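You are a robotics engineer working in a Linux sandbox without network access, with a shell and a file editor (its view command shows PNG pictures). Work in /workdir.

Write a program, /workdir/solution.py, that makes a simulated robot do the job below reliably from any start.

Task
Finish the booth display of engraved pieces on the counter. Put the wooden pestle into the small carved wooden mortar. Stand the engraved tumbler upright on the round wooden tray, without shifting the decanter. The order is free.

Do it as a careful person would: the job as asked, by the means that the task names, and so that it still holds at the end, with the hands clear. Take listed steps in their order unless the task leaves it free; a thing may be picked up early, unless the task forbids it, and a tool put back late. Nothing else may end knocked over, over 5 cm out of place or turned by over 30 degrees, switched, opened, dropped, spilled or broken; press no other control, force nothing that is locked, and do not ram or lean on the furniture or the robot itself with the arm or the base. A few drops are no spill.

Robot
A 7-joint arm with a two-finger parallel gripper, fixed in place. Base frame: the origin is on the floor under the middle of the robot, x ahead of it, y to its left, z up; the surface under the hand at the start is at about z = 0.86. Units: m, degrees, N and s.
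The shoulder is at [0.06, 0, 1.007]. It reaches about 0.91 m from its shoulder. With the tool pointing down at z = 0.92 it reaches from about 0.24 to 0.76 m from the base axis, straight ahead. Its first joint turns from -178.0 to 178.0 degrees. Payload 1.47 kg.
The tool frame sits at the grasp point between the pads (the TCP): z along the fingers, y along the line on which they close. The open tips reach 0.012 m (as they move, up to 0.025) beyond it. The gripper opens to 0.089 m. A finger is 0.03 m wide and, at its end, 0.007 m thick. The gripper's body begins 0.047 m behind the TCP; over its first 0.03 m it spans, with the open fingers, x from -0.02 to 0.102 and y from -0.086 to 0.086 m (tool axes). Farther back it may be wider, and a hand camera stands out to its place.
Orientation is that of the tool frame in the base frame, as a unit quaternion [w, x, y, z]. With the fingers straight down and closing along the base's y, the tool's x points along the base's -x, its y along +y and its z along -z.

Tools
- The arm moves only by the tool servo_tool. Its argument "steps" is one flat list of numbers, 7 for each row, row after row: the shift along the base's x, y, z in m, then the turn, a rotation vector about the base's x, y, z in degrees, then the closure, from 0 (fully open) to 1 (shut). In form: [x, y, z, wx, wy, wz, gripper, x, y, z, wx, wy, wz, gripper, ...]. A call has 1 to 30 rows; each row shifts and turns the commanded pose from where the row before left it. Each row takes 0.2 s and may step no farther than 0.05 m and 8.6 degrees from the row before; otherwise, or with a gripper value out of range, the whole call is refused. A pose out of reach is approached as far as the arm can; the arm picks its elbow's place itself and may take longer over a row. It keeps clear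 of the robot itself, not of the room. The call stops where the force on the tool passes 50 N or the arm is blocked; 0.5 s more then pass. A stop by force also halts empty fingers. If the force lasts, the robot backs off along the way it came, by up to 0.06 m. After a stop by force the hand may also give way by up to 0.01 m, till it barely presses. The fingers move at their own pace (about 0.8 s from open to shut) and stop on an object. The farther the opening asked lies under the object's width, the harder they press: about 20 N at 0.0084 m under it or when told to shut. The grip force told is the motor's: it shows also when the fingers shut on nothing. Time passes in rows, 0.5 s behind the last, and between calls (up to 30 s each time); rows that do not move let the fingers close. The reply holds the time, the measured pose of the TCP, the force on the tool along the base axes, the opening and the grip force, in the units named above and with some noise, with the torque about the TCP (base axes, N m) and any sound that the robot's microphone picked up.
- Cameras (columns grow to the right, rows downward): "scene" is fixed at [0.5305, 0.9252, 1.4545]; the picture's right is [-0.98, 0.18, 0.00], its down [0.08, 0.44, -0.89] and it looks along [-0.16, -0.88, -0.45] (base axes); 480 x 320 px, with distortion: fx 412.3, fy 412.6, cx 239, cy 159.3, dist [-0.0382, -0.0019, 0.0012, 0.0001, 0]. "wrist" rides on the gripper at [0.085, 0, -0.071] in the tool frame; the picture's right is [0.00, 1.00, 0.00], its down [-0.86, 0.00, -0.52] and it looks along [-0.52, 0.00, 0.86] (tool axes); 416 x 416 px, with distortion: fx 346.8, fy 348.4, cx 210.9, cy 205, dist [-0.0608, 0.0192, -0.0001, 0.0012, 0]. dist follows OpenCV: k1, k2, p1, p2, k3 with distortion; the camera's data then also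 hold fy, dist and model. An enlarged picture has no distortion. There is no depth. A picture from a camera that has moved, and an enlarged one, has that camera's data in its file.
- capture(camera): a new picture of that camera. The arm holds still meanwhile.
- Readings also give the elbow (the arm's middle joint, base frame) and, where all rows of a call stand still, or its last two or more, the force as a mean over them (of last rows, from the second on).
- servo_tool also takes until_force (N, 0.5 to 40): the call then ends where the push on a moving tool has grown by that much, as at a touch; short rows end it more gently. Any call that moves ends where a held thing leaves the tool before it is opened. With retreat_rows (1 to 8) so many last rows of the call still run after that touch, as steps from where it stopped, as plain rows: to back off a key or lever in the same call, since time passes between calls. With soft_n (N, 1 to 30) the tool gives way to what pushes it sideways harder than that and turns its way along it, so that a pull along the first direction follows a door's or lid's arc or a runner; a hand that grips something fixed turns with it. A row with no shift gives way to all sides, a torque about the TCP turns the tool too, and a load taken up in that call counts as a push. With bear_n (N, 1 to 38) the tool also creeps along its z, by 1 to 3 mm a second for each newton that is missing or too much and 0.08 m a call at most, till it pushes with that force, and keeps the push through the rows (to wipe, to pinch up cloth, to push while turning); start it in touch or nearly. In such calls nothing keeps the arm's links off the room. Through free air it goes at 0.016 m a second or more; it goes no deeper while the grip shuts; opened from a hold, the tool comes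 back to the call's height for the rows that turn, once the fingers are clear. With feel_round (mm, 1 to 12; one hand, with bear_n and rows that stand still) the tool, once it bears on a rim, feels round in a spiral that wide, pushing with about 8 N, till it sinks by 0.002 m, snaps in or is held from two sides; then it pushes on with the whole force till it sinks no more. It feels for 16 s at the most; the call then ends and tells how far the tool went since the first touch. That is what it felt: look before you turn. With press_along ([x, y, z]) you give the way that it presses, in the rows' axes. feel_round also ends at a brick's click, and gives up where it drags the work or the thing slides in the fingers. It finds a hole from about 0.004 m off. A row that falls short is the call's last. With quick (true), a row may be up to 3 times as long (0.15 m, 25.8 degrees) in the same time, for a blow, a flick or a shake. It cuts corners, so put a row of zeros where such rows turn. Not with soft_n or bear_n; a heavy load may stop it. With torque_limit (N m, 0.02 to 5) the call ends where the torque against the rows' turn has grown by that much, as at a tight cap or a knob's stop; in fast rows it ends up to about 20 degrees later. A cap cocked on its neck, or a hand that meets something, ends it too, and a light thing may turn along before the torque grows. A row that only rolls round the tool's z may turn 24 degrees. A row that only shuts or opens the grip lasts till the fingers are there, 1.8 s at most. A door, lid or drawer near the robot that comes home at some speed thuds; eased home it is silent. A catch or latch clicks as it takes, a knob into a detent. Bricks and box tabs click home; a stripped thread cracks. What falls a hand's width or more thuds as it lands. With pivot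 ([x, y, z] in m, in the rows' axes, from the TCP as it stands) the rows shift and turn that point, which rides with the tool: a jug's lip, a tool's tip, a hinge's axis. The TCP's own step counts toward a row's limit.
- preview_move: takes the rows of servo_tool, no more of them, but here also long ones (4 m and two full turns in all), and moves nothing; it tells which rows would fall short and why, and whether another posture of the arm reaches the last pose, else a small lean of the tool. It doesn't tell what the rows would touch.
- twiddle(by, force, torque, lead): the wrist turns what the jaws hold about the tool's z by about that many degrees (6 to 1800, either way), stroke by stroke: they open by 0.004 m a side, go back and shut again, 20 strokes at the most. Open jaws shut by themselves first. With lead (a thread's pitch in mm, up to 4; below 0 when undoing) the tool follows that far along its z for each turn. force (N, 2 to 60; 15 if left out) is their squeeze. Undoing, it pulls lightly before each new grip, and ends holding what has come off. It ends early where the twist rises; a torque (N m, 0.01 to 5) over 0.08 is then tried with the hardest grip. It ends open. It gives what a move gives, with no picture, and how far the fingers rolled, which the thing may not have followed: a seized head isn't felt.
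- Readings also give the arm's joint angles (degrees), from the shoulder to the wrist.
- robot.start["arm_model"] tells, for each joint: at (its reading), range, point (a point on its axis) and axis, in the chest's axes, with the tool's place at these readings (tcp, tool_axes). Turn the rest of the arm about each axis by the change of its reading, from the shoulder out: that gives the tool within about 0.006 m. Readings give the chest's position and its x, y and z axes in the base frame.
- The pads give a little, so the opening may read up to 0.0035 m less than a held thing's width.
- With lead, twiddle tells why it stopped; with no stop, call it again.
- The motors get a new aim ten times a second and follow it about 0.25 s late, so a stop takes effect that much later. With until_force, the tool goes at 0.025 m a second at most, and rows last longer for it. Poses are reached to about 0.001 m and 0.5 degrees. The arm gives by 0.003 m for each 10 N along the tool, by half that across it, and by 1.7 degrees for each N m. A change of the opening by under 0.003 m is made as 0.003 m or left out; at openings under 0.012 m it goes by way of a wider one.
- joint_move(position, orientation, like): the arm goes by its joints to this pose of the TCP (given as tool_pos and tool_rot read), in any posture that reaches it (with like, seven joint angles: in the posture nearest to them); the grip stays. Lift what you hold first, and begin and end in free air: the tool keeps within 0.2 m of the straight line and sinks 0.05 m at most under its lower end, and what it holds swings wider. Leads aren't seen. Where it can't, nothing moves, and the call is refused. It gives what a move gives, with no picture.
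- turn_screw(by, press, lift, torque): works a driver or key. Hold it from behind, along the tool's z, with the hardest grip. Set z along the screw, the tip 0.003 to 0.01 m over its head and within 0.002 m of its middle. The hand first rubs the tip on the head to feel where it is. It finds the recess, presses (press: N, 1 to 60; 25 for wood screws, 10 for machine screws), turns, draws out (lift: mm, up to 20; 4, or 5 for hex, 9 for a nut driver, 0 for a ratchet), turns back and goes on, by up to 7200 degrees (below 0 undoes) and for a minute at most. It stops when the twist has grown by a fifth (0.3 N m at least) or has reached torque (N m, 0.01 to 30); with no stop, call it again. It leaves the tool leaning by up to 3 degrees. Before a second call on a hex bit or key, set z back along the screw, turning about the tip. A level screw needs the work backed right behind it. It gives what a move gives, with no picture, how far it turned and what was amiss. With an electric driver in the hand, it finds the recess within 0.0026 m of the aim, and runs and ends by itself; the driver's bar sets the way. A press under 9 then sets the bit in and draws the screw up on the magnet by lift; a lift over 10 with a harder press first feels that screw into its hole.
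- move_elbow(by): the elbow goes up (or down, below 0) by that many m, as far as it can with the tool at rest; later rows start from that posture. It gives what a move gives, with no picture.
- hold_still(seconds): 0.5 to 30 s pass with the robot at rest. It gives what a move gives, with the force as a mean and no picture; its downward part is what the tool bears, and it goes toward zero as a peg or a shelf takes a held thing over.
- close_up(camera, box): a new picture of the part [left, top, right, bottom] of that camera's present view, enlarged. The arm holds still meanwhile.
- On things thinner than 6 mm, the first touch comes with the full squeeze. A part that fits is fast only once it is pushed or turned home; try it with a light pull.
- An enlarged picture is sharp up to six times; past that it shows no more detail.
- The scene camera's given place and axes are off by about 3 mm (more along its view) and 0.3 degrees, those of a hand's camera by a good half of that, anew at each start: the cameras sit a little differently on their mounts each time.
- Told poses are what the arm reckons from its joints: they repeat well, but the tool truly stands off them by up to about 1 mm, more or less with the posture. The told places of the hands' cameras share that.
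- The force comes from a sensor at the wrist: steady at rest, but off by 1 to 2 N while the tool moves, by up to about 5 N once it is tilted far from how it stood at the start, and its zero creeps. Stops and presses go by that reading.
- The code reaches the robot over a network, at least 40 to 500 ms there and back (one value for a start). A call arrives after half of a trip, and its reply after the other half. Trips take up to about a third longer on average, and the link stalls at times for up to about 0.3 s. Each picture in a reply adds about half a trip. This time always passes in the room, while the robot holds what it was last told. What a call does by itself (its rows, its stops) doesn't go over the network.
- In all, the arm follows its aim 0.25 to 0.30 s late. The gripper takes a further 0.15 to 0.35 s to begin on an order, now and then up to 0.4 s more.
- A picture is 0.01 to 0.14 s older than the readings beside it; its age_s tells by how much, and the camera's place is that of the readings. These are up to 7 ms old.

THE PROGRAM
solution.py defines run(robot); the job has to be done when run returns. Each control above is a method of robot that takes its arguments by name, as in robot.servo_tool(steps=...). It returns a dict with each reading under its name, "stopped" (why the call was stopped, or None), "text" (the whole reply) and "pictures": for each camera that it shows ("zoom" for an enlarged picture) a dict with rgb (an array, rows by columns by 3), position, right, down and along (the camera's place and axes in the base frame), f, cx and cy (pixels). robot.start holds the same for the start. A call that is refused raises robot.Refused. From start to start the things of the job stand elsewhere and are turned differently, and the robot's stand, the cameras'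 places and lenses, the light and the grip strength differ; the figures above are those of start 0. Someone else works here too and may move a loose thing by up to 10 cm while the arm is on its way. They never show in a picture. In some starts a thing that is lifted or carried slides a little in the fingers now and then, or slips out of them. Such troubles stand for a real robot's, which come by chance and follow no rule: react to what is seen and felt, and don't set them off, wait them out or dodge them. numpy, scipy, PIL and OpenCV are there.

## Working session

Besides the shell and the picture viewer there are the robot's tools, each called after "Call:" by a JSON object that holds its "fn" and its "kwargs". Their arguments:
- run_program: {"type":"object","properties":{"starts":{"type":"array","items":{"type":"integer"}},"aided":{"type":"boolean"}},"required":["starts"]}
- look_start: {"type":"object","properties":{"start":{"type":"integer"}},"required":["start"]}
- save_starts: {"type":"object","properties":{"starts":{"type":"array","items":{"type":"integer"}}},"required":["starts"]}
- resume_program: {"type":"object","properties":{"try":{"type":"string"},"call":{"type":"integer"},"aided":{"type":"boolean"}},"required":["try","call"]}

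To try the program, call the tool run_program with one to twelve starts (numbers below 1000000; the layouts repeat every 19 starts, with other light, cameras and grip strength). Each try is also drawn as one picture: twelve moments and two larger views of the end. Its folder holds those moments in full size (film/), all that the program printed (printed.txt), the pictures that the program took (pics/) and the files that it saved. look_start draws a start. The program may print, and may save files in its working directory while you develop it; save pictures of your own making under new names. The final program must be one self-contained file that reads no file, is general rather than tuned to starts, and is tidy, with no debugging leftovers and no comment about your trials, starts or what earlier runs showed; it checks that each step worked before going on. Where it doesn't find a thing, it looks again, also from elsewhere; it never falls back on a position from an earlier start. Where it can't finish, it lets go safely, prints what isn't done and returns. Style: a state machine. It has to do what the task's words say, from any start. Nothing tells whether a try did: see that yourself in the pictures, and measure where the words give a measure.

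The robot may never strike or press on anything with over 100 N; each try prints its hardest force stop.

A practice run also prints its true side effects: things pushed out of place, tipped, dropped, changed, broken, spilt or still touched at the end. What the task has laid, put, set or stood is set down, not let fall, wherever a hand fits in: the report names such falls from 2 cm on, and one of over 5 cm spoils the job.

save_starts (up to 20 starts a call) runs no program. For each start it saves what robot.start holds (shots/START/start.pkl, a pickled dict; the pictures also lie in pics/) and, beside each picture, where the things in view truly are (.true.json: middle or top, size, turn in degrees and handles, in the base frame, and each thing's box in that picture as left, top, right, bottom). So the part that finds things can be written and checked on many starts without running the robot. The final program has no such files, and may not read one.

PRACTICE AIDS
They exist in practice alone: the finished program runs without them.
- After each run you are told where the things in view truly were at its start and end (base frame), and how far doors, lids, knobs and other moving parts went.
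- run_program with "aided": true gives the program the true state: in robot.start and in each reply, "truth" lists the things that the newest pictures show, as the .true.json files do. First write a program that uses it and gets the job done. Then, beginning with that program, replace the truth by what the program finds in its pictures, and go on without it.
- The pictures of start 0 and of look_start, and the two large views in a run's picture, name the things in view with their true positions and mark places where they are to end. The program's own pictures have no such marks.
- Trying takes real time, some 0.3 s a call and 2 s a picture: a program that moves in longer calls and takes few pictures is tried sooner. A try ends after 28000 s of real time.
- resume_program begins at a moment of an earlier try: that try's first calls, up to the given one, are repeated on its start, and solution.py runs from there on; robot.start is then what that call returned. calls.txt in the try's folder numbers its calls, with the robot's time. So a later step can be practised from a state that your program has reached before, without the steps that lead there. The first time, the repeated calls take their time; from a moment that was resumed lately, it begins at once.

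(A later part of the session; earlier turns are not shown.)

View /workdir/runs/017_start114/film.png

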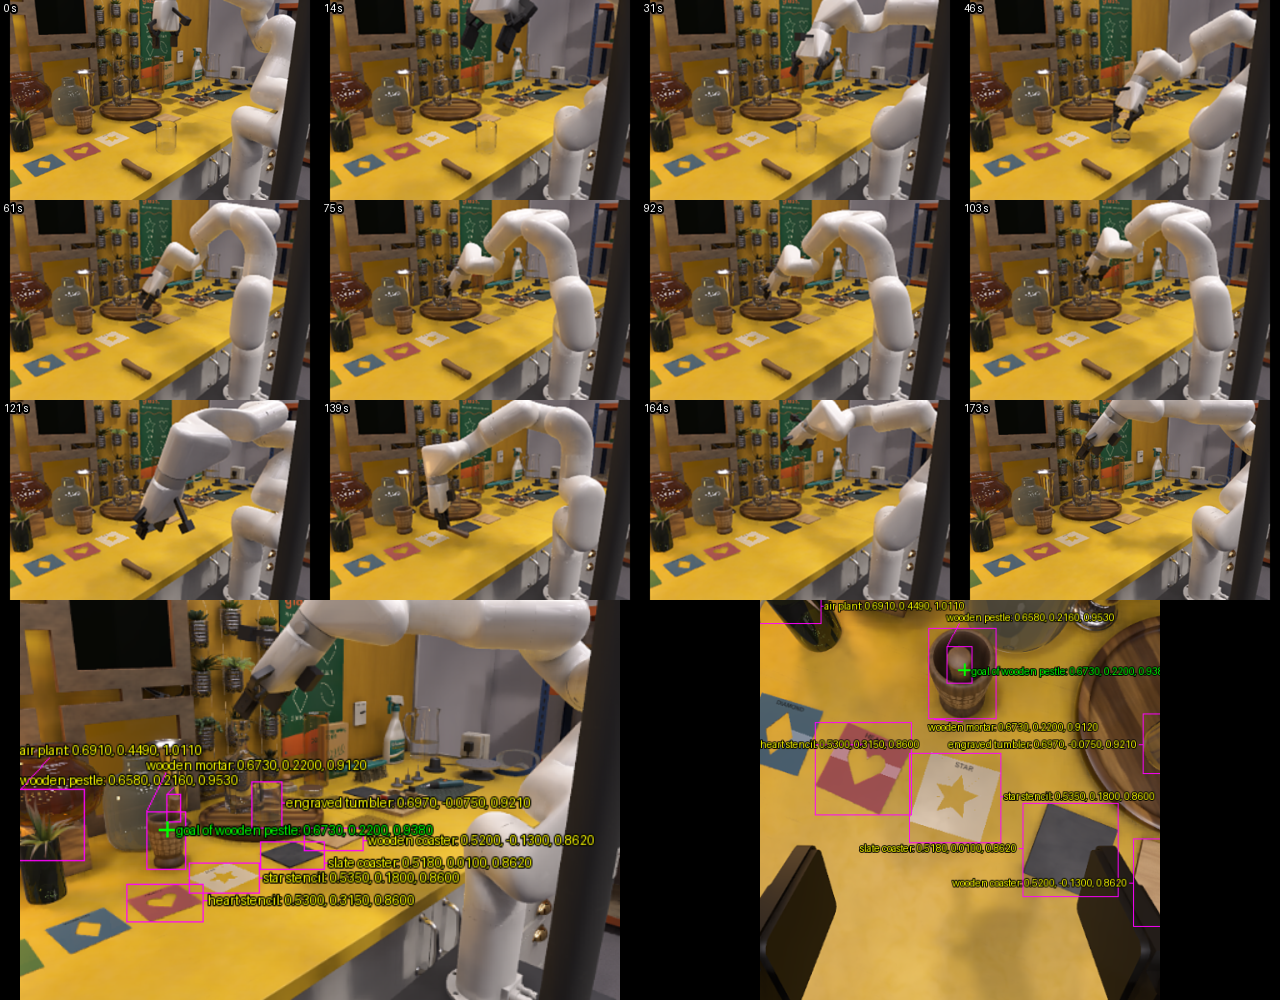

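```bash
cd /workdir && cat runs/017_start112/calls.txt | cut -c1-150 | head -100; ls runs/017_start112 runs/017_start112/film
```

```text
1 2.9 s joint_move
2 3.4 s capture
3 6.6 s servo_tool
4 7.0 s capture
5 10.2 s servo_tool
6 10.5 s capture
7 14.2 s servo_tool
8 14.5 s capture
9 17.6 s servo_tool
10 18.0 s capture
11 20.3 s servo_tool
12 20.6 s capture
13 23.3 s servo_tool
14 23.6 s capture
15 28.6 s servo_tool
16 29.8 s servo_tool
17 30.1 s capture
18 32.3 s servo_tool
19 32.7 s capture
20 34.4 s servo_tool
21 35.8 s servo_tool
22 36.1 s capture
23 38.4 s servo_tool
24 38.9 s capture
25 42.6 s servo_tool
26 43.0 s capture
27 45.3 s servo_tool
28 45.7 s capture
29 47.6 s servo_tool
30 48.0 s capture
31 51.4 s servo_tool
32 51.7 s capture
33 55.1 s servo_tool
34 55.5 s capture
35 59.1 s servo_tool
36 59.6 s capture
37 63.0 s servo_tool
38 63.4 s capture
39 66.7 s servo_tool
40 67.1 s capture
41 70.4 s servo_tool
42 70.8 s capture
43 74.1 s servo_tool
44 74.5 s capture
45 77.9 s servo_tool
46 78.3 s capture
47 82.8 s servo_tool
48 83.2 s capture
49 85.2 s servo_tool
50 85.6 s capture
51 89.5 s servo_tool
52 91.5 s servo_tool
53 93.3 s servo_tool
54 93.6 s capture
55 95.1 s servo_tool
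56 97.0 s servo_tool
57 100.3 s servo_tool
58 100.6 s capture
59 103.4 s servo_tool
60 105.3 s joint_move
61 106.6 s servo_tool
62 106.9 s capture
63 108.0 s preview_move
64 113.1 s servo_tool
65 113.5 s capture
66 118.3 s servo_tool
67 118.7 s capture
68 122.0 s servo_tool
69 124.3 s servo_tool
70 125.6 s servo_tool
71 131.6 s servo_tool
72 132.7 s servo_tool
73 135.7 s servo_tool
74 136.0 s capture
75 136.8 s capture
76 137.5 s capture
77 139.8 s servo_tool
78 143.1 s servo_tool
79 148.3 s servo_tool
80 150.4 s servo_tool
81 152.6 s servo_tool
82 154.3 s servo_tool
83 156.9 s servo_tool
84 157.3 s capture
85 159.9 s servo_tool
86 160.3 s capture
87 162.9 s servo_tool
88 163.2 s capture
89 164.7 s servo_tool
90 167.2 s servo_tool
91 167.5 s capture
92 170.4 s servo_tool
runs/017_start112:
calls.txt
film
film.png
pics
printed.txt
solution.py

runs/017_start112/film:
00_0s.png
01_14s.png
02_29s.png
03_48s.png
04_63s.png
05_78s.png
06_89s.png
07_100s.png
08_113s.png
09_140s.png
10_157s.png
11_171s.png
```

Call:
{"fn": "run_program", "kwargs": {"starts": [124,125,126,127,128,129,130,131,132,133,134,135]}}

```text
start 124: the program ran to its end; ended at 138 s after 90 calls; force stops 0; side effects: none; picture: runs/018_start124/film.png
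truly, at the start (base frame, m): wooden pestle middle [0.289, 0.27, 0.872], turned -90.0 degrees; wooden mortar middle [0.71, 0.328, 0.912], turned -90.0 degrees; engraved tumbler middle [0.355, 0.134, 0.909], turned -58.0 degrees; wooden tray top [0.745, -0.097, 0.872], turned -90.0 degrees; star stencil middle [0.535, 0.18, 0.86], turned -87.0 degrees; slate coaster middle [0.518, 0.01, 0.862], turned -92.0 degrees; heart stencil middle [0.53, 0.315, 0.86], turned -94.0 degrees
truly, at the end (base frame, m): wooden pestle middle [0.697, 0.32, 0.954], turned 123.0 degrees; wooden mortar middle [0.71, 0.328, 0.912], turned -90.0 degrees; engraved tumbler middle [0.694, -0.09, 0.921], turned -162.0 degrees; wooden tray top [0.745, -0.097, 0.872], turned -90.0 degrees; star stencil middle [0.535, 0.18, 0.86], turned -87.0 degrees; heart stencil middle [0.53, 0.315, 0.86], turned -94.0 degrees; slate coaster middle [0.518, 0.01, 0.862], turned -92.0 degrees; air plant middle [0.691, 0.449, 1.011], turned -90.0 degrees; diamond stencil middle [0.535, 0.45, 0.86], turned -88.0 degrees
truly, parts that move: first string upper planter turns from 0 (shut) to 12 (open) degrees: -0 at the start, -0 to -0 on the way, -0 at the end; second string upper planter turns from 0 (shut) to 12 (open) degrees: 0 at the start, 0 to 0 on the way, 0 at the end; red turn button turns from 0 (shut) to 90 (open) degrees: -0 at the start, -0 to -0 on the way, -0 at the end; first string lowest planter turns from 0 (shut) to 12 (open) degrees: 0 at the start, 0 to 0 on the way, 0 at the end; first string lower planter turns from 0 (shut) to 12 (open) degrees: 0 at the start, 0 to 0 on the way, 0 at the end; second string lower planter turns from 0 (shut) to 12 (open) degrees: 0 at the start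, 0 to 0 on the way, 0 at the end; top left drawer unit drawer slides from 0 (shut) to 475 (open) mm: 0 at the start, 0 to 0 on the way, 0 at the end; left counter cupboard door turns from 0 (shut) to 108 (open) degrees: 0 at the start, 0 to 0 on the way, 0 at the end
Done: standing the tumbler on the tray.
Done: putting the pestle into the mortar.

start 125: the program ran to its end; ended at 142 s after 86 calls; force stops 0; side effects: none; picture: runs/018_start125/film.png
truly, at the start (base frame, m): wooden pestle middle [0.013, 0.466, 0.872], turned -45.0 degrees; wooden mortar middle [0.266, 0.709, 0.912], turned 155.0 degrees; engraved tumbler middle [0.189, 0.393, 0.909], turned -121.0 degrees; wooden tray top [0.595, 0.529, 0.872], turned -45.0 degrees
truly, at the end (base frame, m): wooden pestle middle [0.262, 0.693, 0.953], turned 156.0 degrees; wooden mortar middle [0.266, 0.709, 0.912], turned 155.0 degrees; engraved tumbler middle [0.549, 0.502, 0.921], turned 164.0 degrees; slate coaster middle [0.359, 0.444, 0.862], turned -47.0 degrees; star stencil middle [0.251, 0.576, 0.86], turned -42.0 degrees; heart stencil middle [0.152, 0.668, 0.86], turned -49.0 degrees; wooden coaster middle [0.459, 0.347, 0.862], turned -42.0 degrees
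truly, parts that move: red turn button turns from 0 (shut) to 90 (open) degrees: -0 at the start, -0 to -0 on the way, -0 at the end; first string upper planter turns from 0 (shut) to 12 (open) degrees: -0 at the start, -0 to -0 on the way, -0 at the end; second string upper planter turns from 0 (shut) to 12 (open) degrees: 0 at the start, 0 to 0 on the way, 0 at the end; first string lowest planter turns from 0 (shut) to 12 (open) degrees: 0 at the start, 0 to 0 on the way, 0 at the end; first string lower planter turns from 0 (shut) to 12 (open) degrees: 0 at the start, 0 to 0 on the way, 0 at the end; second string lowest planter turns from 0 (shut) to 12 (open) degrees: 0 at the start, 0 to 0 on the way, 0 at the end; second string lower planter turns from 0 (shut) to 12 (open) degrees: 0 at the start, 0 to 0 on the way, 0 at the end; top left drawer unit drawer slides from 0 (shut) to 475 (open) mm: 0 at the start, 0 to 0 on the way, 0 at the end
Done: standing the tumbler on the tray.
Done: putting the pestle into the mortar.

start 126: the program ran to its end; ended at 165 s after 104 calls; force stops 0; side effects: none; picture: runs/018_start126/film.png
truly, at the start (base frame, m): wooden pestle middle [0.289, 0.32, 0.872], turned -90.0 degrees; wooden mortar middle [0.71, 0.378, 0.912], turned -90.0 degrees; engraved tumbler middle [0.32, 0.147, 0.909], turned -145.0 degrees; wooden tray top [0.745, -0.047, 0.872], turned -90.0 degrees
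truly, at the end (base frame, m): wooden pestle middle [0.697, 0.368, 0.954], turned 128.0 degrees; wooden mortar middle [0.71, 0.378, 0.912], turned -90.0 degrees; engraved tumbler middle [0.691, -0.038, 0.921], turned 111.0 degrees; star stencil middle [0.535, 0.23, 0.86], turned -87.0 degrees; slate coaster middle [0.518, 0.06, 0.862], turned -92.0 degrees; heart stencil middle [0.53, 0.365, 0.86], turned -94.0 degrees
truly, parts that move: first string upper planter turns from 0 (shut) to 12 (open) degrees: -0 at the start, -0 to -0 on the way, -0 at the end; red turn button turns from 0 (shut) to 90 (open) degrees: -0 at the start, -0 to -0 on the way, -0 at the end; left counter cupboard door turns from 0 (shut) to 108 (open) degrees: 0 at the start, 0 to 0 on the way, 0 at the end; first string lowest planter turns from 0 (shut) to 12 (open) degrees: 0 at the start, 0 to 0 on the way, 0 at the end; first string lower planter turns from 0 (shut) to 12 (open) degrees: 0 at the start, 0 to 0 on the way, 0 at the end; second string lowest planter turns from 0 (shut) to 12 (open) degrees: 0 at the start, 0 to 0 on the way, 0 at the end; second string lower planter turns from 0 (shut) to 12 (open) degrees: 0 at the start, 0 to 0 on the way, 0 at the end; top left drawer unit drawer slides from 0 (shut) to 475 (open) mm: 0 at the start, 0 to 0 on the way, 0 at the end
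Done: standing the tumbler on the tray.
Done: putting the pestle into the mortar.

start 127: the program ran to its end; ended at 133 s after 91 calls; force stops 0; side effects: none; picture: runs/018_start127/film.png
truly, at the start (base frame, m): wooden pestle middle [0.084, 0.466, 0.872], turned -45.0 degrees; wooden mortar middle [0.394, 0.714, 0.912], turned -153.0 degrees; engraved tumbler middle [0.257, 0.268, 0.909], turned 79.0 degrees; wooden tray top [0.666, 0.529, 0.872], turned -45.0 degrees; slate coaster middle [0.43, 0.444, 0.862], turned -47.0 degrees; wooden coaster middle [0.53, 0.347, 0.862], turned -42.0 degrees; star stencil middle [0.322, 0.576, 0.86], turned -42.0 degrees
truly, at the end (base frame, m): wooden pestle middle [0.384, 0.703, 0.952], turned 173.0 degrees; wooden mortar middle [0.394, 0.714, 0.912], turned -153.0 degrees; engraved tumbler middle [0.616, 0.515, 0.921], turned -1.0 degrees; wooden tray top [0.666, 0.529, 0.872], turned -45.0 degrees; slate coaster middle [0.43, 0.444, 0.862], turned -47.0 degrees; star stencil middle [0.322, 0.576, 0.86], turned -42.0 degrees; heart stencil middle [0.222, 0.668, 0.86], turned -49.0 degrees; wooden coaster middle [0.53, 0.347, 0.862], turned -42.0 degrees
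truly, parts that move: red turn button turns from 0 (shut) to 90 (open) degrees: -0 at the start, -0 to -0 on the way, -0 at the end; first string upper planter turns from 0 (shut) to 12 (open) degrees: -0 at the start, -0 to -0 on the way, -0 at the end; left counter cupboard door turns from 0 (shut) to 108 (open) degrees: 0 at the start, 0 to 0 on the way, 0 at the end; first string lowest planter turns from 0 (shut) to 12 (open) degrees: 0 at the start, 0 to 0 on the way, 0 at the end; first string lower planter turns from 0 (shut) to 12 (open) degrees: 0 at the start, 0 to 0 on the way, 0 at the end; second string lower planter turns from 0 (shut) to 12 (open) degrees: 0 at the start, 0 to 0 on the way, 0 at the end; top left drawer unit drawer slides from 0 (shut) to 475 (open) mm: 0 at the start, 0 to 0 on the way, 0 at the end
Done: standing the tumbler on the tray.
Done: putting the pestle into the mortar.

start 128: the program ran to its end; ended at 126 s after 84 calls; force stops 0; side effects: none; picture: runs/018_start128/film.png
truly, at the start (base frame, m): wooden pestle middle [0.049, 0.431, 0.872], turned -45.0 degrees; wooden mortar middle [0.312, 0.668, 0.912], turned 32.0 degrees; engraved tumbler middle [0.177, 0.377, 0.909], turned 59.0 degrees; wooden tray top [0.631, 0.494, 0.872], turned -45.0 degrees; wooden coaster middle [0.495, 0.311, 0.862], turned -42.0 degrees
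truly, at the end (base frame, m): wooden pestle middle [0.307, 0.654, 0.953], turned 152.0 degrees; wooden mortar middle [0.312, 0.668, 0.912], turned 32.0 degrees; engraved tumbler middle [0.594, 0.457, 0.921], turned -30.0 degrees; wooden tray top [0.631, 0.494, 0.872], turned -45.0 degrees; star stencil middle [0.286, 0.541, 0.86], turned -42.0 degrees; slate coaster middle [0.395, 0.409, 0.862], turned -47.0 degrees; heart stencil middle [0.187, 0.633, 0.86], turned -49.0 degrees
truly, parts that move: red turn button turns from 0 (shut) to 90 (open) degrees: -0 at the start, -0 to -0 on the way, -0 at the end; second string lower planter turns from 0 (shut) to 12 (open) degrees: 0 at the start, 0 to 0 on the way, 0 at the end; top left drawer unit drawer slides from 0 (shut) to 475 (open) mm: 0 at the start, 0 to 0 on the way, 0 at the end; left counter cupboard door turns from 0 (shut) to 108 (open) degrees: 0 at the start, 0 to 0 on the way, 0 at the end; first string lower planter turns from 0 (shut) to 12 (open) degrees: 0 at the start, 0 to 0 on the way, 0 at the end
Done: standing the tumbler on the tray.
Done: putting the pestle into the mortar.

start 129: the program ran to its end; ended at 148 s after 88 calls; force stops 0; side effects: none; picture: runs/018_start129/film.png
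truly, at the start (base frame, m): wooden pestle middle [0.049, 0.431, 0.872], turned -45.0 degrees; wooden mortar middle [0.306, 0.694, 0.912], turned 49.0 degrees; engraved tumbler middle [0.431, 0.156, 0.909], turned -53.0 degrees; wooden tray top [0.631, 0.494, 0.872], turned -45.0 degrees
truly, at the end (base frame, m): wooden pestle middle [0.3, 0.678, 0.954], turned 174.0 degrees; wooden mortar middle [0.306, 0.694, 0.912], turned 49.0 degrees; engraved tumbler middle [0.589, 0.465, 0.921], turned -124.0 degrees; wooden tray top [0.631, 0.494, 0.872], turned -45.0 degrees; star stencil middle [0.286, 0.541, 0.86], turned -42.0 degrees; slate coaster middle [0.394, 0.409, 0.862], turned -47.0 degrees; heart stencil middle [0.187, 0.633, 0.86], turned -49.0 degrees
truly, parts that move: first string upper planter turns from 0 (shut) to 12 (open) degrees: -0 at the start, -0 to -0 on the way, -0 at the end; red turn button turns from 0 (shut) to 90 (open) degrees: -0 at the start, -0 to -0 on the way, -0 at the end; black turn button turns from 0 (shut) to 90 (open) degrees: 0 at the start, 0 to 0 on the way, 0 at the end; first string lowest planter turns from 0 (shut) to 12 (open) degrees: 0 at the start, 0 to 0 on the way, 0 at the end; first string lower planter turns from 0 (shut) to 12 (open) degrees: 0 at the start, 0 to 0 on the way, 0 at the end; second string lower planter turns from 0 (shut) to 12 (open) degrees: 0 at the start, 0 to 0 on the way, 0 at the end; top left drawer unit drawer slides from 0 (shut) to 475 (open) mm: 0 at the start, 0 to 0 on the way, 0 at the end; left counter cupboard door turns from 0 (shut) to 108 (open) degrees: 0 at the start, 0 to 0 on the way, 0 at the end
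Done: standing the tumbler on the tray.
Done: putting the pestle into the mortar.

start 130: the program ran to its end; ended at 150 s after 88 calls; force stops 0; side effects: none; picture: runs/018_start130/film.png
truly, at the start (base frame, m): wooden pestle middle [0.013, 0.466, 0.872], turned -45.0 degrees; wooden mortar middle [0.237, 0.742, 0.912], turned -47.0 degrees; engraved tumbler middle [0.25, 0.162, 0.909], turned 3.0 degrees; wooden tray top [0.595, 0.529, 0.872], turned -45.0 degrees
truly, at the end (base frame, m): wooden pestle middle [0.233, 0.727, 0.953], turned 167.0 degrees; wooden mortar middle [0.237, 0.742, 0.912], turned -47.0 degrees; engraved tumbler middle [0.554, 0.504, 0.921], turned -78.0 degrees; wooden tray top [0.595, 0.529, 0.872], turned -45.0 degrees; star stencil middle [0.251, 0.576, 0.86], turned -42.0 degrees; slate coaster middle [0.359, 0.444, 0.862], turned -47.0 degrees; heart stencil middle [0.152, 0.668, 0.86], turned -49.0 degrees
truly, parts that move: red turn button turns from 0 (shut) to 90 (open) degrees: -0 at the start, -0 to -0 on the way, -0 at the end; first string upper planter turns from 0 (shut) to 12 (open) degrees: -0 at the start, -0 to -0 on the way, -0 at the end; first string lowest planter turns from 0 (shut) to 12 (open) degrees: 0 at the start, 0 to 0 on the way, 0 at the end; first string lower planter turns from 0 (shut) to 12 (open) degrees: 0 at the start, 0 to 0 on the way, 0 at the end; second string lower planter turns from 0 (shut) to 12 (open) degrees: 0 at the start, 0 to 0 on the way, 0 at the end; top left drawer unit drawer slides from 0 (shut) to 475 (open) mm: 0 at the start, 0 to 0 on the way, 0 at the end; left counter cupboard door turns from 0 (shut) to 108 (open) degrees: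 0 at the start, 0 to 0 on the way, 0 at the end
Done: standing the tumbler on the tray.
Done: putting the pestle into the mortar.

start 131: the program ran to its end; ended at 153 s after 91 calls; force stops 0; side effects: none; picture: runs/018_start131/film.png
truly, at the start (base frame, m): wooden pestle middle [0.049, 0.431, 0.872], turned -45.0 degrees; wooden mortar middle [0.3, 0.685, 0.912], turned -46.0 degrees; engraved tumbler middle [0.124, 0.361, 0.909], turned 176.0 degrees; wooden tray top [0.631, 0.494, 0.872], turned -45.0 degrees
truly, at the end (base frame, m): wooden pestle middle [0.294, 0.671, 0.953], turned 160.0 degrees; wooden mortar middle [0.3, 0.685, 0.912], turned -46.0 degrees; engraved tumbler middle [0.584, 0.467, 0.921], turned 81.0 degrees; wooden tray top [0.631, 0.494, 0.872], turned -45.0 degrees; star stencil middle [0.286, 0.541, 0.86], turned -42.0 degrees; slate coaster middle [0.394, 0.409, 0.862], turned -47.0 degrees; heart stencil middle [0.187, 0.633, 0.86], turned -49.0 degrees
truly, parts that move: first string upper planter turns from 0 (shut) to 12 (open) degrees: -0 at the start, -0 to -0 on the way, -0 at the end; red turn button turns from 0 (shut) to 90 (open) degrees: -0 at the start, -0 to -0 on the way, -0 at the end; left counter cupboard door turns from 0 (shut) to 108 (open) degrees: 0 at the start, 0 to 0 on the way, 0 at the end; first string lowest planter turns from 0 (shut) to 12 (open) degrees: 0 at the start, 0 to 0 on the way, 0 at the end; first string lower planter turns from 0 (shut) to 12 (open) degrees: 0 at the start, 0 to 0 on the way, 0 at the end; second string lower planter turns from 0 (shut) to 12 (open) degrees: 0 at the start, 0 to 0 on the way, 0 at the end; top left drawer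 unit drawer slides from 0 (shut) to 475 (open) mm: 0 at the start, 0 to 0 on the way, 0 at the end
Done: standing the tumbler on the tray.
Done: putting the pestle into the mortar.

start 132: the program ran to its end; ended at 128 s after 89 calls; force stops 0; side effects: none; picture: runs/018_start132/film.png
truly, at the start (base frame, m): wooden pestle middle [0.289, 0.27, 0.872], turned -90.0 degrees; wooden mortar middle [0.64, 0.284, 0.912], turned 153.0 degrees; engraved tumbler middle [0.346, 0.172, 0.909], turned -24.0 degrees; wooden tray top [0.745, -0.097, 0.872], turned -90.0 degrees; slate coaster middle [0.518, 0.01, 0.862], turned -92.0 degrees; star stencil middle [0.535, 0.18, 0.86], turned -87.0 degrees
truly, at the end (base frame, m): wooden pestle middle [0.625, 0.277, 0.954], turned 117.0 degrees; wooden mortar middle [0.64, 0.284, 0.912], turned 153.0 degrees; engraved tumbler middle [0.693, -0.091, 0.921], turned -128.0 degrees; wooden tray top [0.745, -0.097, 0.872], turned -90.0 degrees; star stencil middle [0.535, 0.18, 0.86], turned -87.0 degrees; heart stencil middle [0.53, 0.315, 0.86], turned -94.0 degrees; slate coaster middle [0.518, 0.01, 0.862], turned -92.0 degrees; air plant middle [0.691, 0.449, 1.011], turned -90.0 degrees; diamond stencil middle [0.535, 0.45, 0.86], turned -88.0 degrees
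truly, parts that move: first string upper planter turns from 0 (shut) to 12 (open) degrees: -0 at the start, -0 to -0 on the way, -0 at the end; second string upper planter turns from 0 (shut) to 12 (open) degrees: 0 at the start, 0 to 0 on the way, 0 at the end; red turn button turns from 0 (shut) to 90 (open) degrees: -0 at the start, -0 to -0 on the way, -0 at the end; first string lower planter turns from 0 (shut) to 12 (open) degrees: 0 at the start, 0 to 0 on the way, 0 at the end; second string lowest planter turns from 0 (shut) to 12 (open) degrees: 0 at the start, 0 to 0 on the way, 0 at the end; second string lower planter turns from 0 (shut) to 12 (open) degrees: 0 at the start, 0 to 0 on the way, 0 at the end; top left drawer unit drawer slides from 0 (shut) to 475 (open) mm: 0 at the start, 0 to 0 on the way, 0 at the end; left counter cupboard door turns from 0 (shut) to 108 (open) degrees: 0 at the start, 0 to 0 on the way, 0 at the end
Done: standing the tumbler on the tray.
Done: putting the pestle into the mortar.

start 133: the program ran to its end; ended at 203 s after 109 calls; force stops 0; side effects: none; picture: runs/018_start133/film.png
truly, at the start (base frame, m): wooden pestle middle [0.289, 0.27, 0.872], turned -90.0 degrees; wooden mortar middle [0.673, 0.22, 0.912], turned -41.0 degrees; engraved tumbler middle [0.317, 0.1, 0.909], turned 73.0 degrees; wooden tray top [0.745, -0.097, 0.872], turned -90.0 degrees; star stencil middle [0.535, 0.18, 0.86], turned -87.0 degrees; heart stencil middle [0.53, 0.315, 0.86], turned -94.0 degrees; slate coaster middle [0.518, 0.01, 0.862], turned -92.0 degrees
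truly, at the end (base frame, m): wooden pestle middle [0.658, 0.217, 0.953], turned 124.0 degrees; wooden mortar middle [0.673, 0.22, 0.912], turned -41.0 degrees; engraved tumbler middle [0.693, -0.09, 0.921], turned -34.0 degrees; wooden tray top [0.745, -0.097, 0.872], turned -90.0 degrees; star stencil middle [0.535, 0.18, 0.86], turned -87.0 degrees; slate coaster middle [0.518, 0.01, 0.862], turned -92.0 degrees; heart stencil middle [0.53, 0.315, 0.86], turned -94.0 degrees; wooden coaster middle [0.52, -0.13, 0.862], turned -87.0 degrees; air plant middle [0.691, 0.449, 1.011], turned -90.0 degrees
truly, parts that move: first string upper planter turns from 0 (shut) to 12 (open) degrees: -0 at the start, -0 to -0 on the way, -0 at the end; first string lowest planter turns from 0 (shut) to 12 (open) degrees: 0 at the start, 0 to 0 on the way, 0 at the end; first string lower planter turns from 0 (shut) to 12 (open) degrees: 0 at the start, 0 to 0 on the way, 0 at the end; second string lower planter turns from 0 (shut) to 12 (open) degrees: 0 at the start, 0 to 0 on the way, 0 at the end; top left drawer unit drawer slides from 0 (shut) to 475 (open) mm: 0 at the start, 0 to 0 on the way, 0 at the end; left counter cupboard door turns from 0 (shut) to 108 (open) degrees: 0 at the start, 0 to 0 on the way, 0 at the end
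Done: standing the tumbler on the tray.
Done: putting the pestle into the mortar.

start 134: the program ran to its end; ended at 168 s after 82 calls; force stops 0; side effects: none; picture: runs/018_start134/film.png
truly, at the start (base frame, m): wooden pestle middle [0.049, 0.431, 0.872], turned -45.0 degrees; wooden mortar middle [0.355, 0.657, 0.912], turned 56.0 degrees; engraved tumbler middle [0.37, 0.269, 0.909], turned -20.0 degrees; wooden tray top [0.631, 0.494, 0.872], turned -45.0 degrees
truly, at the end (base frame, m): wooden pestle middle [0.349, 0.643, 0.953], turned 157.0 degrees; wooden mortar middle [0.355, 0.657, 0.912], turned 56.0 degrees; engraved tumbler middle [0.59, 0.465, 0.921], turned -96.0 degrees; wooden tray top [0.631, 0.494, 0.872], turned -45.0 degrees; slate coaster middle [0.394, 0.409, 0.862], turned -47.0 degrees; star stencil middle [0.286, 0.541, 0.86], turned -42.0 degrees; heart stencil middle [0.187, 0.633, 0.86], turned -49.0 degrees; wooden coaster middle [0.495, 0.311, 0.862], turned -42.0 degrees
truly, parts that move: first string upper planter turns from 0 (shut) to 12 (open) degrees: -0 at the start, -0 to -0 on the way, -0 at the end; red turn button turns from 0 (shut) to 90 (open) degrees: -0 at the start, -0 to -0 on the way, -0 at the end; first string lowest planter turns from 0 (shut) to 12 (open) degrees: 0 at the start, 0 to 0 on the way, 0 at the end; first string lower planter turns from 0 (shut) to 12 (open) degrees: 0 at the start, 0 to 0 on the way, 0 at the end; second string lower planter turns from 0 (shut) to 12 (open) degrees: 0 at the start, 0 to 0 on the way, 0 at the end; top left drawer unit drawer slides from 0 (shut) to 475 (open) mm: 0 at the start, 0 to 0 on the way, 0 at the end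; left counter cupboard door turns from 0 (shut) to 108 (open) degrees: 0 at the start, 0 to 0 on the way, 0 at the end
Done: standing the tumbler on the tray.
Done: putting the pestle into the mortar.

start 135: the program ran to its end; ended at 141 s after 87 calls; force stops 0; side effects: none; picture: runs/018_start135/film.png
truly, at the start (base frame, m): wooden pestle middle [0.289, 0.22, 0.872], turned -90.0 degrees; wooden mortar middle [0.681, 0.14, 0.912], turned 172.0 degrees; engraved tumbler middle [0.335, -0.2, 0.909], turned 15.0 degrees; wooden tray top [0.745, -0.147, 0.872], turned -90.0 degrees; slate coaster middle [0.518, -0.04, 0.862], turned -92.0 degrees; wooden coaster middle [0.52, -0.18, 0.862], turned -87.0 degrees
truly, at the end (base frame, m): wooden pestle middle [0.666, 0.137, 0.953], turned 105.0 degrees; wooden mortar middle [0.681, 0.14, 0.912], turned 172.0 degrees; engraved tumbler middle [0.692, -0.141, 0.921], turned -45.0 degrees; star stencil middle [0.535, 0.13, 0.86], turned -87.0 degrees; slate coaster middle [0.518, -0.04, 0.862], turned -92.0 degrees; heart stencil middle [0.53, 0.265, 0.86], turned -94.0 degrees; wooden coaster middle [0.52, -0.18, 0.862], turned -87.0 degrees; air plant middle [0.691, 0.399, 1.011], turned -90.0 degrees; glass stopper middle [0.828, -0.154, 1.087], turned -110.0 degrees; bottle vase middle [0.831, 0.144, 0.962], turned -90.0 degrees
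truly, parts that move: first string upper planter turns from 0 (shut) to 12 (open) degrees: -0 at the start, -0 to -0 on the way, -0 at the end; second string upper planter turns from 0 (shut) to 12 (open) degrees: 0 at the start, 0 to 0 on the way, 0 at the end; red turn button turns from 0 (shut) to 90 (open) degrees: -0 at the start, -0 to -0 on the way, -0 at the end; black turn button turns from 0 (shut) to 90 (open) degrees: 0 at the start, 0 to 0 on the way, 0 at the end; first string lowest planter turns from 0 (shut) to 12 (open) degrees: 0 at the start, 0 to 0 on the way, 0 at the end; first string lower planter turns from 0 (shut) to 12 (open) degrees: 0 at the start, 0 to 0 on the way, 0 at the end; second string lowest planter turns from 0 (shut) to 12 (open) degrees: 0 at the start, 0 to 0 on the way, 0 at the end; second string lower planter turns from 0 (shut) to 12 (open) degrees: 0 at the start, 0 to 0 on the way, 0 at the end
Done: standing the tumbler on the tray.
Done: putting the pestle into the mortar.
```

```bash
cd /workdir && ls runs/018_start133/pics | head -5; cat runs/018_start133/pics/$(ls runs/018_start133/pics | grep wrist.json | sed -n 3p); echo; cat > regrips.py <<'EOF'
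import sys,glob,json,os,numpy as np
# wrist camera in tool axes
R=np.array([[0,1,0],[-0.86,0,-0.52],[-0.52,0,0.86]],float); R/=np.linalg.norm(R,axis=1,keepdims=True)
P=np.array([0.085,0,-0.071])
for b in sys.argv[1:]:
  for d in sorted(glob.glob(f'runs/{b}_start*')):
    seq=[]
    for f in sorted(glob.glob(d+'/pics/*wrist.json')):
        j=json.load(open(f)); C=np.array([j['right'],j['down'],j['along']])
        A=C.T@R; t=np.array(j['position'])-A@P
        tilt=np.degrees(np.arccos(np.clip(-A[2,2],-1,1)))
        seq.append((int(os.path.basename(f)[:3]),t,tilt))
    low=[(abs(tl-35)<3 and t[2]<0.985) for _,t,tl in seq]
    starts=[i for i in range(1,len(seq)) if low[i] and not low[i-1]]
    pg=[i for i in range(len(seq)) if seq[i][2]<27 and seq[i][1][2]<0.96]
    fm=[i for i in range(len(seq)) if abs(seq[i][2]-42)<1.5 and abs(seq[i][1][2]-1.085)<0.01]
    print(d[5:], 'tumbler grips',len(starts),[ (seq[i][0],np.round(seq[i][1][:2],3).tolist()) for i in starts],'pestle hover pics',len(pg),'face pics',len(fm))
EOF
python3 regrips.py 017 018
```

```text
000_scene.json
000_scene.png
000_wrist.json
000_wrist.png
002_wrist.json
{"position": [0.4466, 0.104, 1.3608], "right": [0.2564, -0.9666, 0.0019], "down": [-0.9653, -0.2559, 0.053], "along": [-0.0507, -0.0155, -0.9986], "f": 346.8, "cx": 210.9, "cy": 205.0, "fy": 348.4, "dist": [-0.0608, 0.0192, -0.0001, 0.0012, 0], "model": "radial", "age_s": 0.045}
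017_start112 tumbler grips 1 [(32, [0.152, 0.298])] pestle hover pics 1 face pics 3
017_start113 tumbler grips 1 [(37, [0.291, 0.21])] pestle hover pics 1 face pics 2
017_start114 tumbler grips 2 [(31, [0.316, 0.102]), (68, [0.684, -0.062])] pestle hover pics 1 face pics 2
017_start115 tumbler grips 1 [(25, [0.368, 0.267])] pestle hover pics 1 face pics 2
017_start116 tumbler grips 1 [(32, [0.337, -0.2])] pestle hover pics 1 face pics 2
017_start117 tumbler grips 1 [(37, [0.428, -0.178])] pestle hover pics 1 face pics 2
017_start118 tumbler grips 1 [(28, [0.349, 0.263])] pestle hover pics 1 face pics 2
017_start119 tumbler grips 1 [(32, [0.372, 0.046])] pestle hover pics 1 face pics 2
017_start120 tumbler grips 1 [(25, [0.299, 0.228])] pestle hover pics 1 face pics 2
017_start121 tumbler grips 1 [(33, [0.423, -0.106])] pestle hover pics 1 face pics 2
017_start122 tumbler grips 1 [(25, [0.289, 0.293])] pestle hover pics 1 face pics 2
017_start123 tumbler grips 1 [(26, [0.256, 0.271])] pestle hover pics 1 face pics 2
018_start124 tumbler grips 1 [(32, [0.354, 0.134])] pestle hover pics 1 face pics 2
018_start125 tumbler grips 1 [(26, [0.188, 0.393])] pestle hover pics 1 face pics 2
018_start126 tumbler grips 2 [(31, [0.317, 0.148]), (45, [0.316, 0.148])] pestle hover pics 1 face pics 2
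018_start127 tumbler grips 1 [(28, [0.254, 0.267])] pestle hover pics 1 face pics 2
018_start128 tumbler grips 1 [(25, [0.177, 0.379])] pestle hover pics 1 face pics 2
018_start129 tumbler grips 1 [(28, [0.376, 0.179])] pestle hover pics 1 face pics 2
018_start130 tumbler grips 1 [(25, [0.247, 0.164])] pestle hover pics 1 face pics 2
018_start131 tumbler grips 1 [(32, [0.157, 0.28])] pestle hover pics 1 face pics 2
018_start132 tumbler grips 1 [(32, [0.347, 0.174])] pestle hover pics 1 face pics 2
018_start133 tumbler grips 2 [(40, [0.271, 0.013]), (78, [0.658, -0.082])] pestle hover pics 1 face pics 3
018_start134 tumbler grips 1 [(31, [0.423, 0.218])] pestle hover pics 1 face pics 2
018_start135 tumbler grips 1 [(33, [0.333, -0.198])] pestle hover pics 1 face pics 2
```

```bash
cd /workdir && for s in 017_start114 018_start126 018_start133; do echo $s; ls runs/$s/pics | grep wrist.png | cut -c1-3 | tr '\n' ' '; echo; done; cat show.py | head -20; python3 - <<'EOF'
import glob,json,os,numpy as np
R=np.array([[0,1,0],[-0.86,0,-0.52],[-0.52,0,0.86]],float); R/=np.linalg.norm(R,axis=1,keepdims=True)
P=np.array([0.085,0,-0.071])
for d,lo,hi in (('017_start114',31,80),('018_start126',27,50),('018_start133',40,88)):
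    print(d)
    for f in sorted(glob.glob('runs/'+d+'/pics/*wrist.json')):
        n=int(os.path.basename(f)[:3])
        if lo<=n<=hi:
            j=json.load(open(f)); C=np.array([j['right'],j['down'],j['along']]); A=C.T@R; t=np.array(j['position'])-A@P
            print('  ',n,t.round(3).tolist(),end=';')
    print()
EOF
```

```text
017_start114
000 002 005 007 010 012 015 017 019 022 026 028 031 033 035 038 040 043 045 048 050 053 055 058 063 065 068 070 073 075 080 085 090 094 096 105 106 116 119 121 124 
018_start126
000 002 005 007 010 012 014 017 019 022 026 028 031 033 035 040 042 045 047 049 052 054 057 059 062 064 067 069 072 077 083 089 093 095 104 105 115 119 121 126 
018_start133
000 002 005 007 010 012 015 017 020 022 024 029 031 035 037 040 042 045 047 050 052 055 057 060 062 065 068 073 075 078 080 083 085 090 095 099 103 105 114 115 116 126 128 131 134 
import sys,pickle,cv2,numpy as np
# show.py scale ncols run:idx,idx ...
sc=float(sys.argv[1]); nc=int(sys.argv[2]); ims=[]
for a in sys.argv[3:]:
    d,ids=a.split(':'); L=pickle.load(open(f'runs/{d}/log.pkl','rb'))
    for i in ids.split(','):
        im=cv2.resize(np.ascontiguousarray(np.asarray(L[int(i)]['pic']['rgb'],np.uint8)[...,::-1]),None,fx=sc,fy=sc,interpolation=cv2.INTER_AREA if sc<1 else cv2.INTER_CUBIC)
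        cv2.putText(im,d.split('start')[1]+':'+i+' '+L[int(i)]['tag'],(3,14),0,0.5,(255,255,255),2); ims.append(im)
while len(ims)%nc: ims.append(ims[0]*0)
cv2.imwrite('v/a.png',np.vstack([np.hstack(ims[i:i+nc]) for i in range(0,len(ims),nc)]))
017_start114
   31 [0.316, 0.102, 0.932];   33 [0.316, 0.102, 0.933];   35 [0.316, 0.102, 0.95];   38 [0.361, 0.082, 0.951];   40 [0.407, 0.06, 0.951];   43 [0.452, 0.04, 0.951];   45 [0.498, 0.019, 0.951];   48 [0.543, -0.002, 0.965];   50 [0.589, -0.022, 0.966];   53 [0.588, -0.023, 0.972];   55 [0.634, -0.044, 0.972];   58 [0.68, -0.064, 0.975];   63 [0.68, -0.064, 1.017];   65 [0.684, -0.063, 1.004];   68 [0.684, -0.062, 0.945];   70 [0.684, -0.063, 0.945];   73 [0.684, -0.062, 0.966];   75 [0.702, -0.076, 0.966];   80 [0.702, -0.076, 1.017];
018_start126
   28 [0.317, 0.149, 0.993];   31 [0.317, 0.148, 0.931];   33 [0.318, 0.148, 0.932];   35 [0.317, 0.148, 0.95];   40 [0.317, 0.148, 1.005];   42 [0.316, 0.148, 0.992];   45 [0.316, 0.148, 0.932];   47 [0.317, 0.148, 0.933];   49 [0.316, 0.148, 0.95];
018_start133
   40 [0.271, 0.013, 0.932];   42 [0.271, 0.013, 0.932];   45 [0.271, 0.013, 0.95];   47 [0.319, 0.001, 0.95];   50 [0.368, -0.011, 0.95];   52 [0.416, -0.022, 0.95];   55 [0.465, -0.035, 0.95];   57 [0.513, -0.046, 0.965];   60 [0.561, -0.058, 0.966];   62 [0.561, -0.058, 0.971];   65 [0.61, -0.07, 0.971];   68 [0.658, -0.083, 0.971];   73 [0.658, -0.083, 1.016];   75 [0.659, -0.083, 1.004];   78 [0.658, -0.082, 0.944];   80 [0.658, -0.082, 0.944];   83 [0.658, -0.082, 0.965];   85 [0.69, -0.089, 0.965];
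```

```bash
cd /workdir && python3 - <<'EOF'
import cv2,numpy as np
rows=[]
for d,ids in (('017_start114',(33,48,50,58)),('018_start126',(31,33,35,40)),('018_start133',(42,57,60,68))):
    r=[]
    for i in ids:
        im=cv2.resize(cv2.imread(f'runs/{d}/pics/{i:03d}_wrist.png'),(312,312),interpolation=cv2.INTER_AREA)
        cv2.putText(im,f'{d[-3:]}:{i}',(3,14),0,0.5,(255,255,255),2); r.append(im)
    rows.append(np.hstack(r))
cv2.imwrite('v/a.png',np.vstack(rows))
EOF
```

```text
(no output)
```

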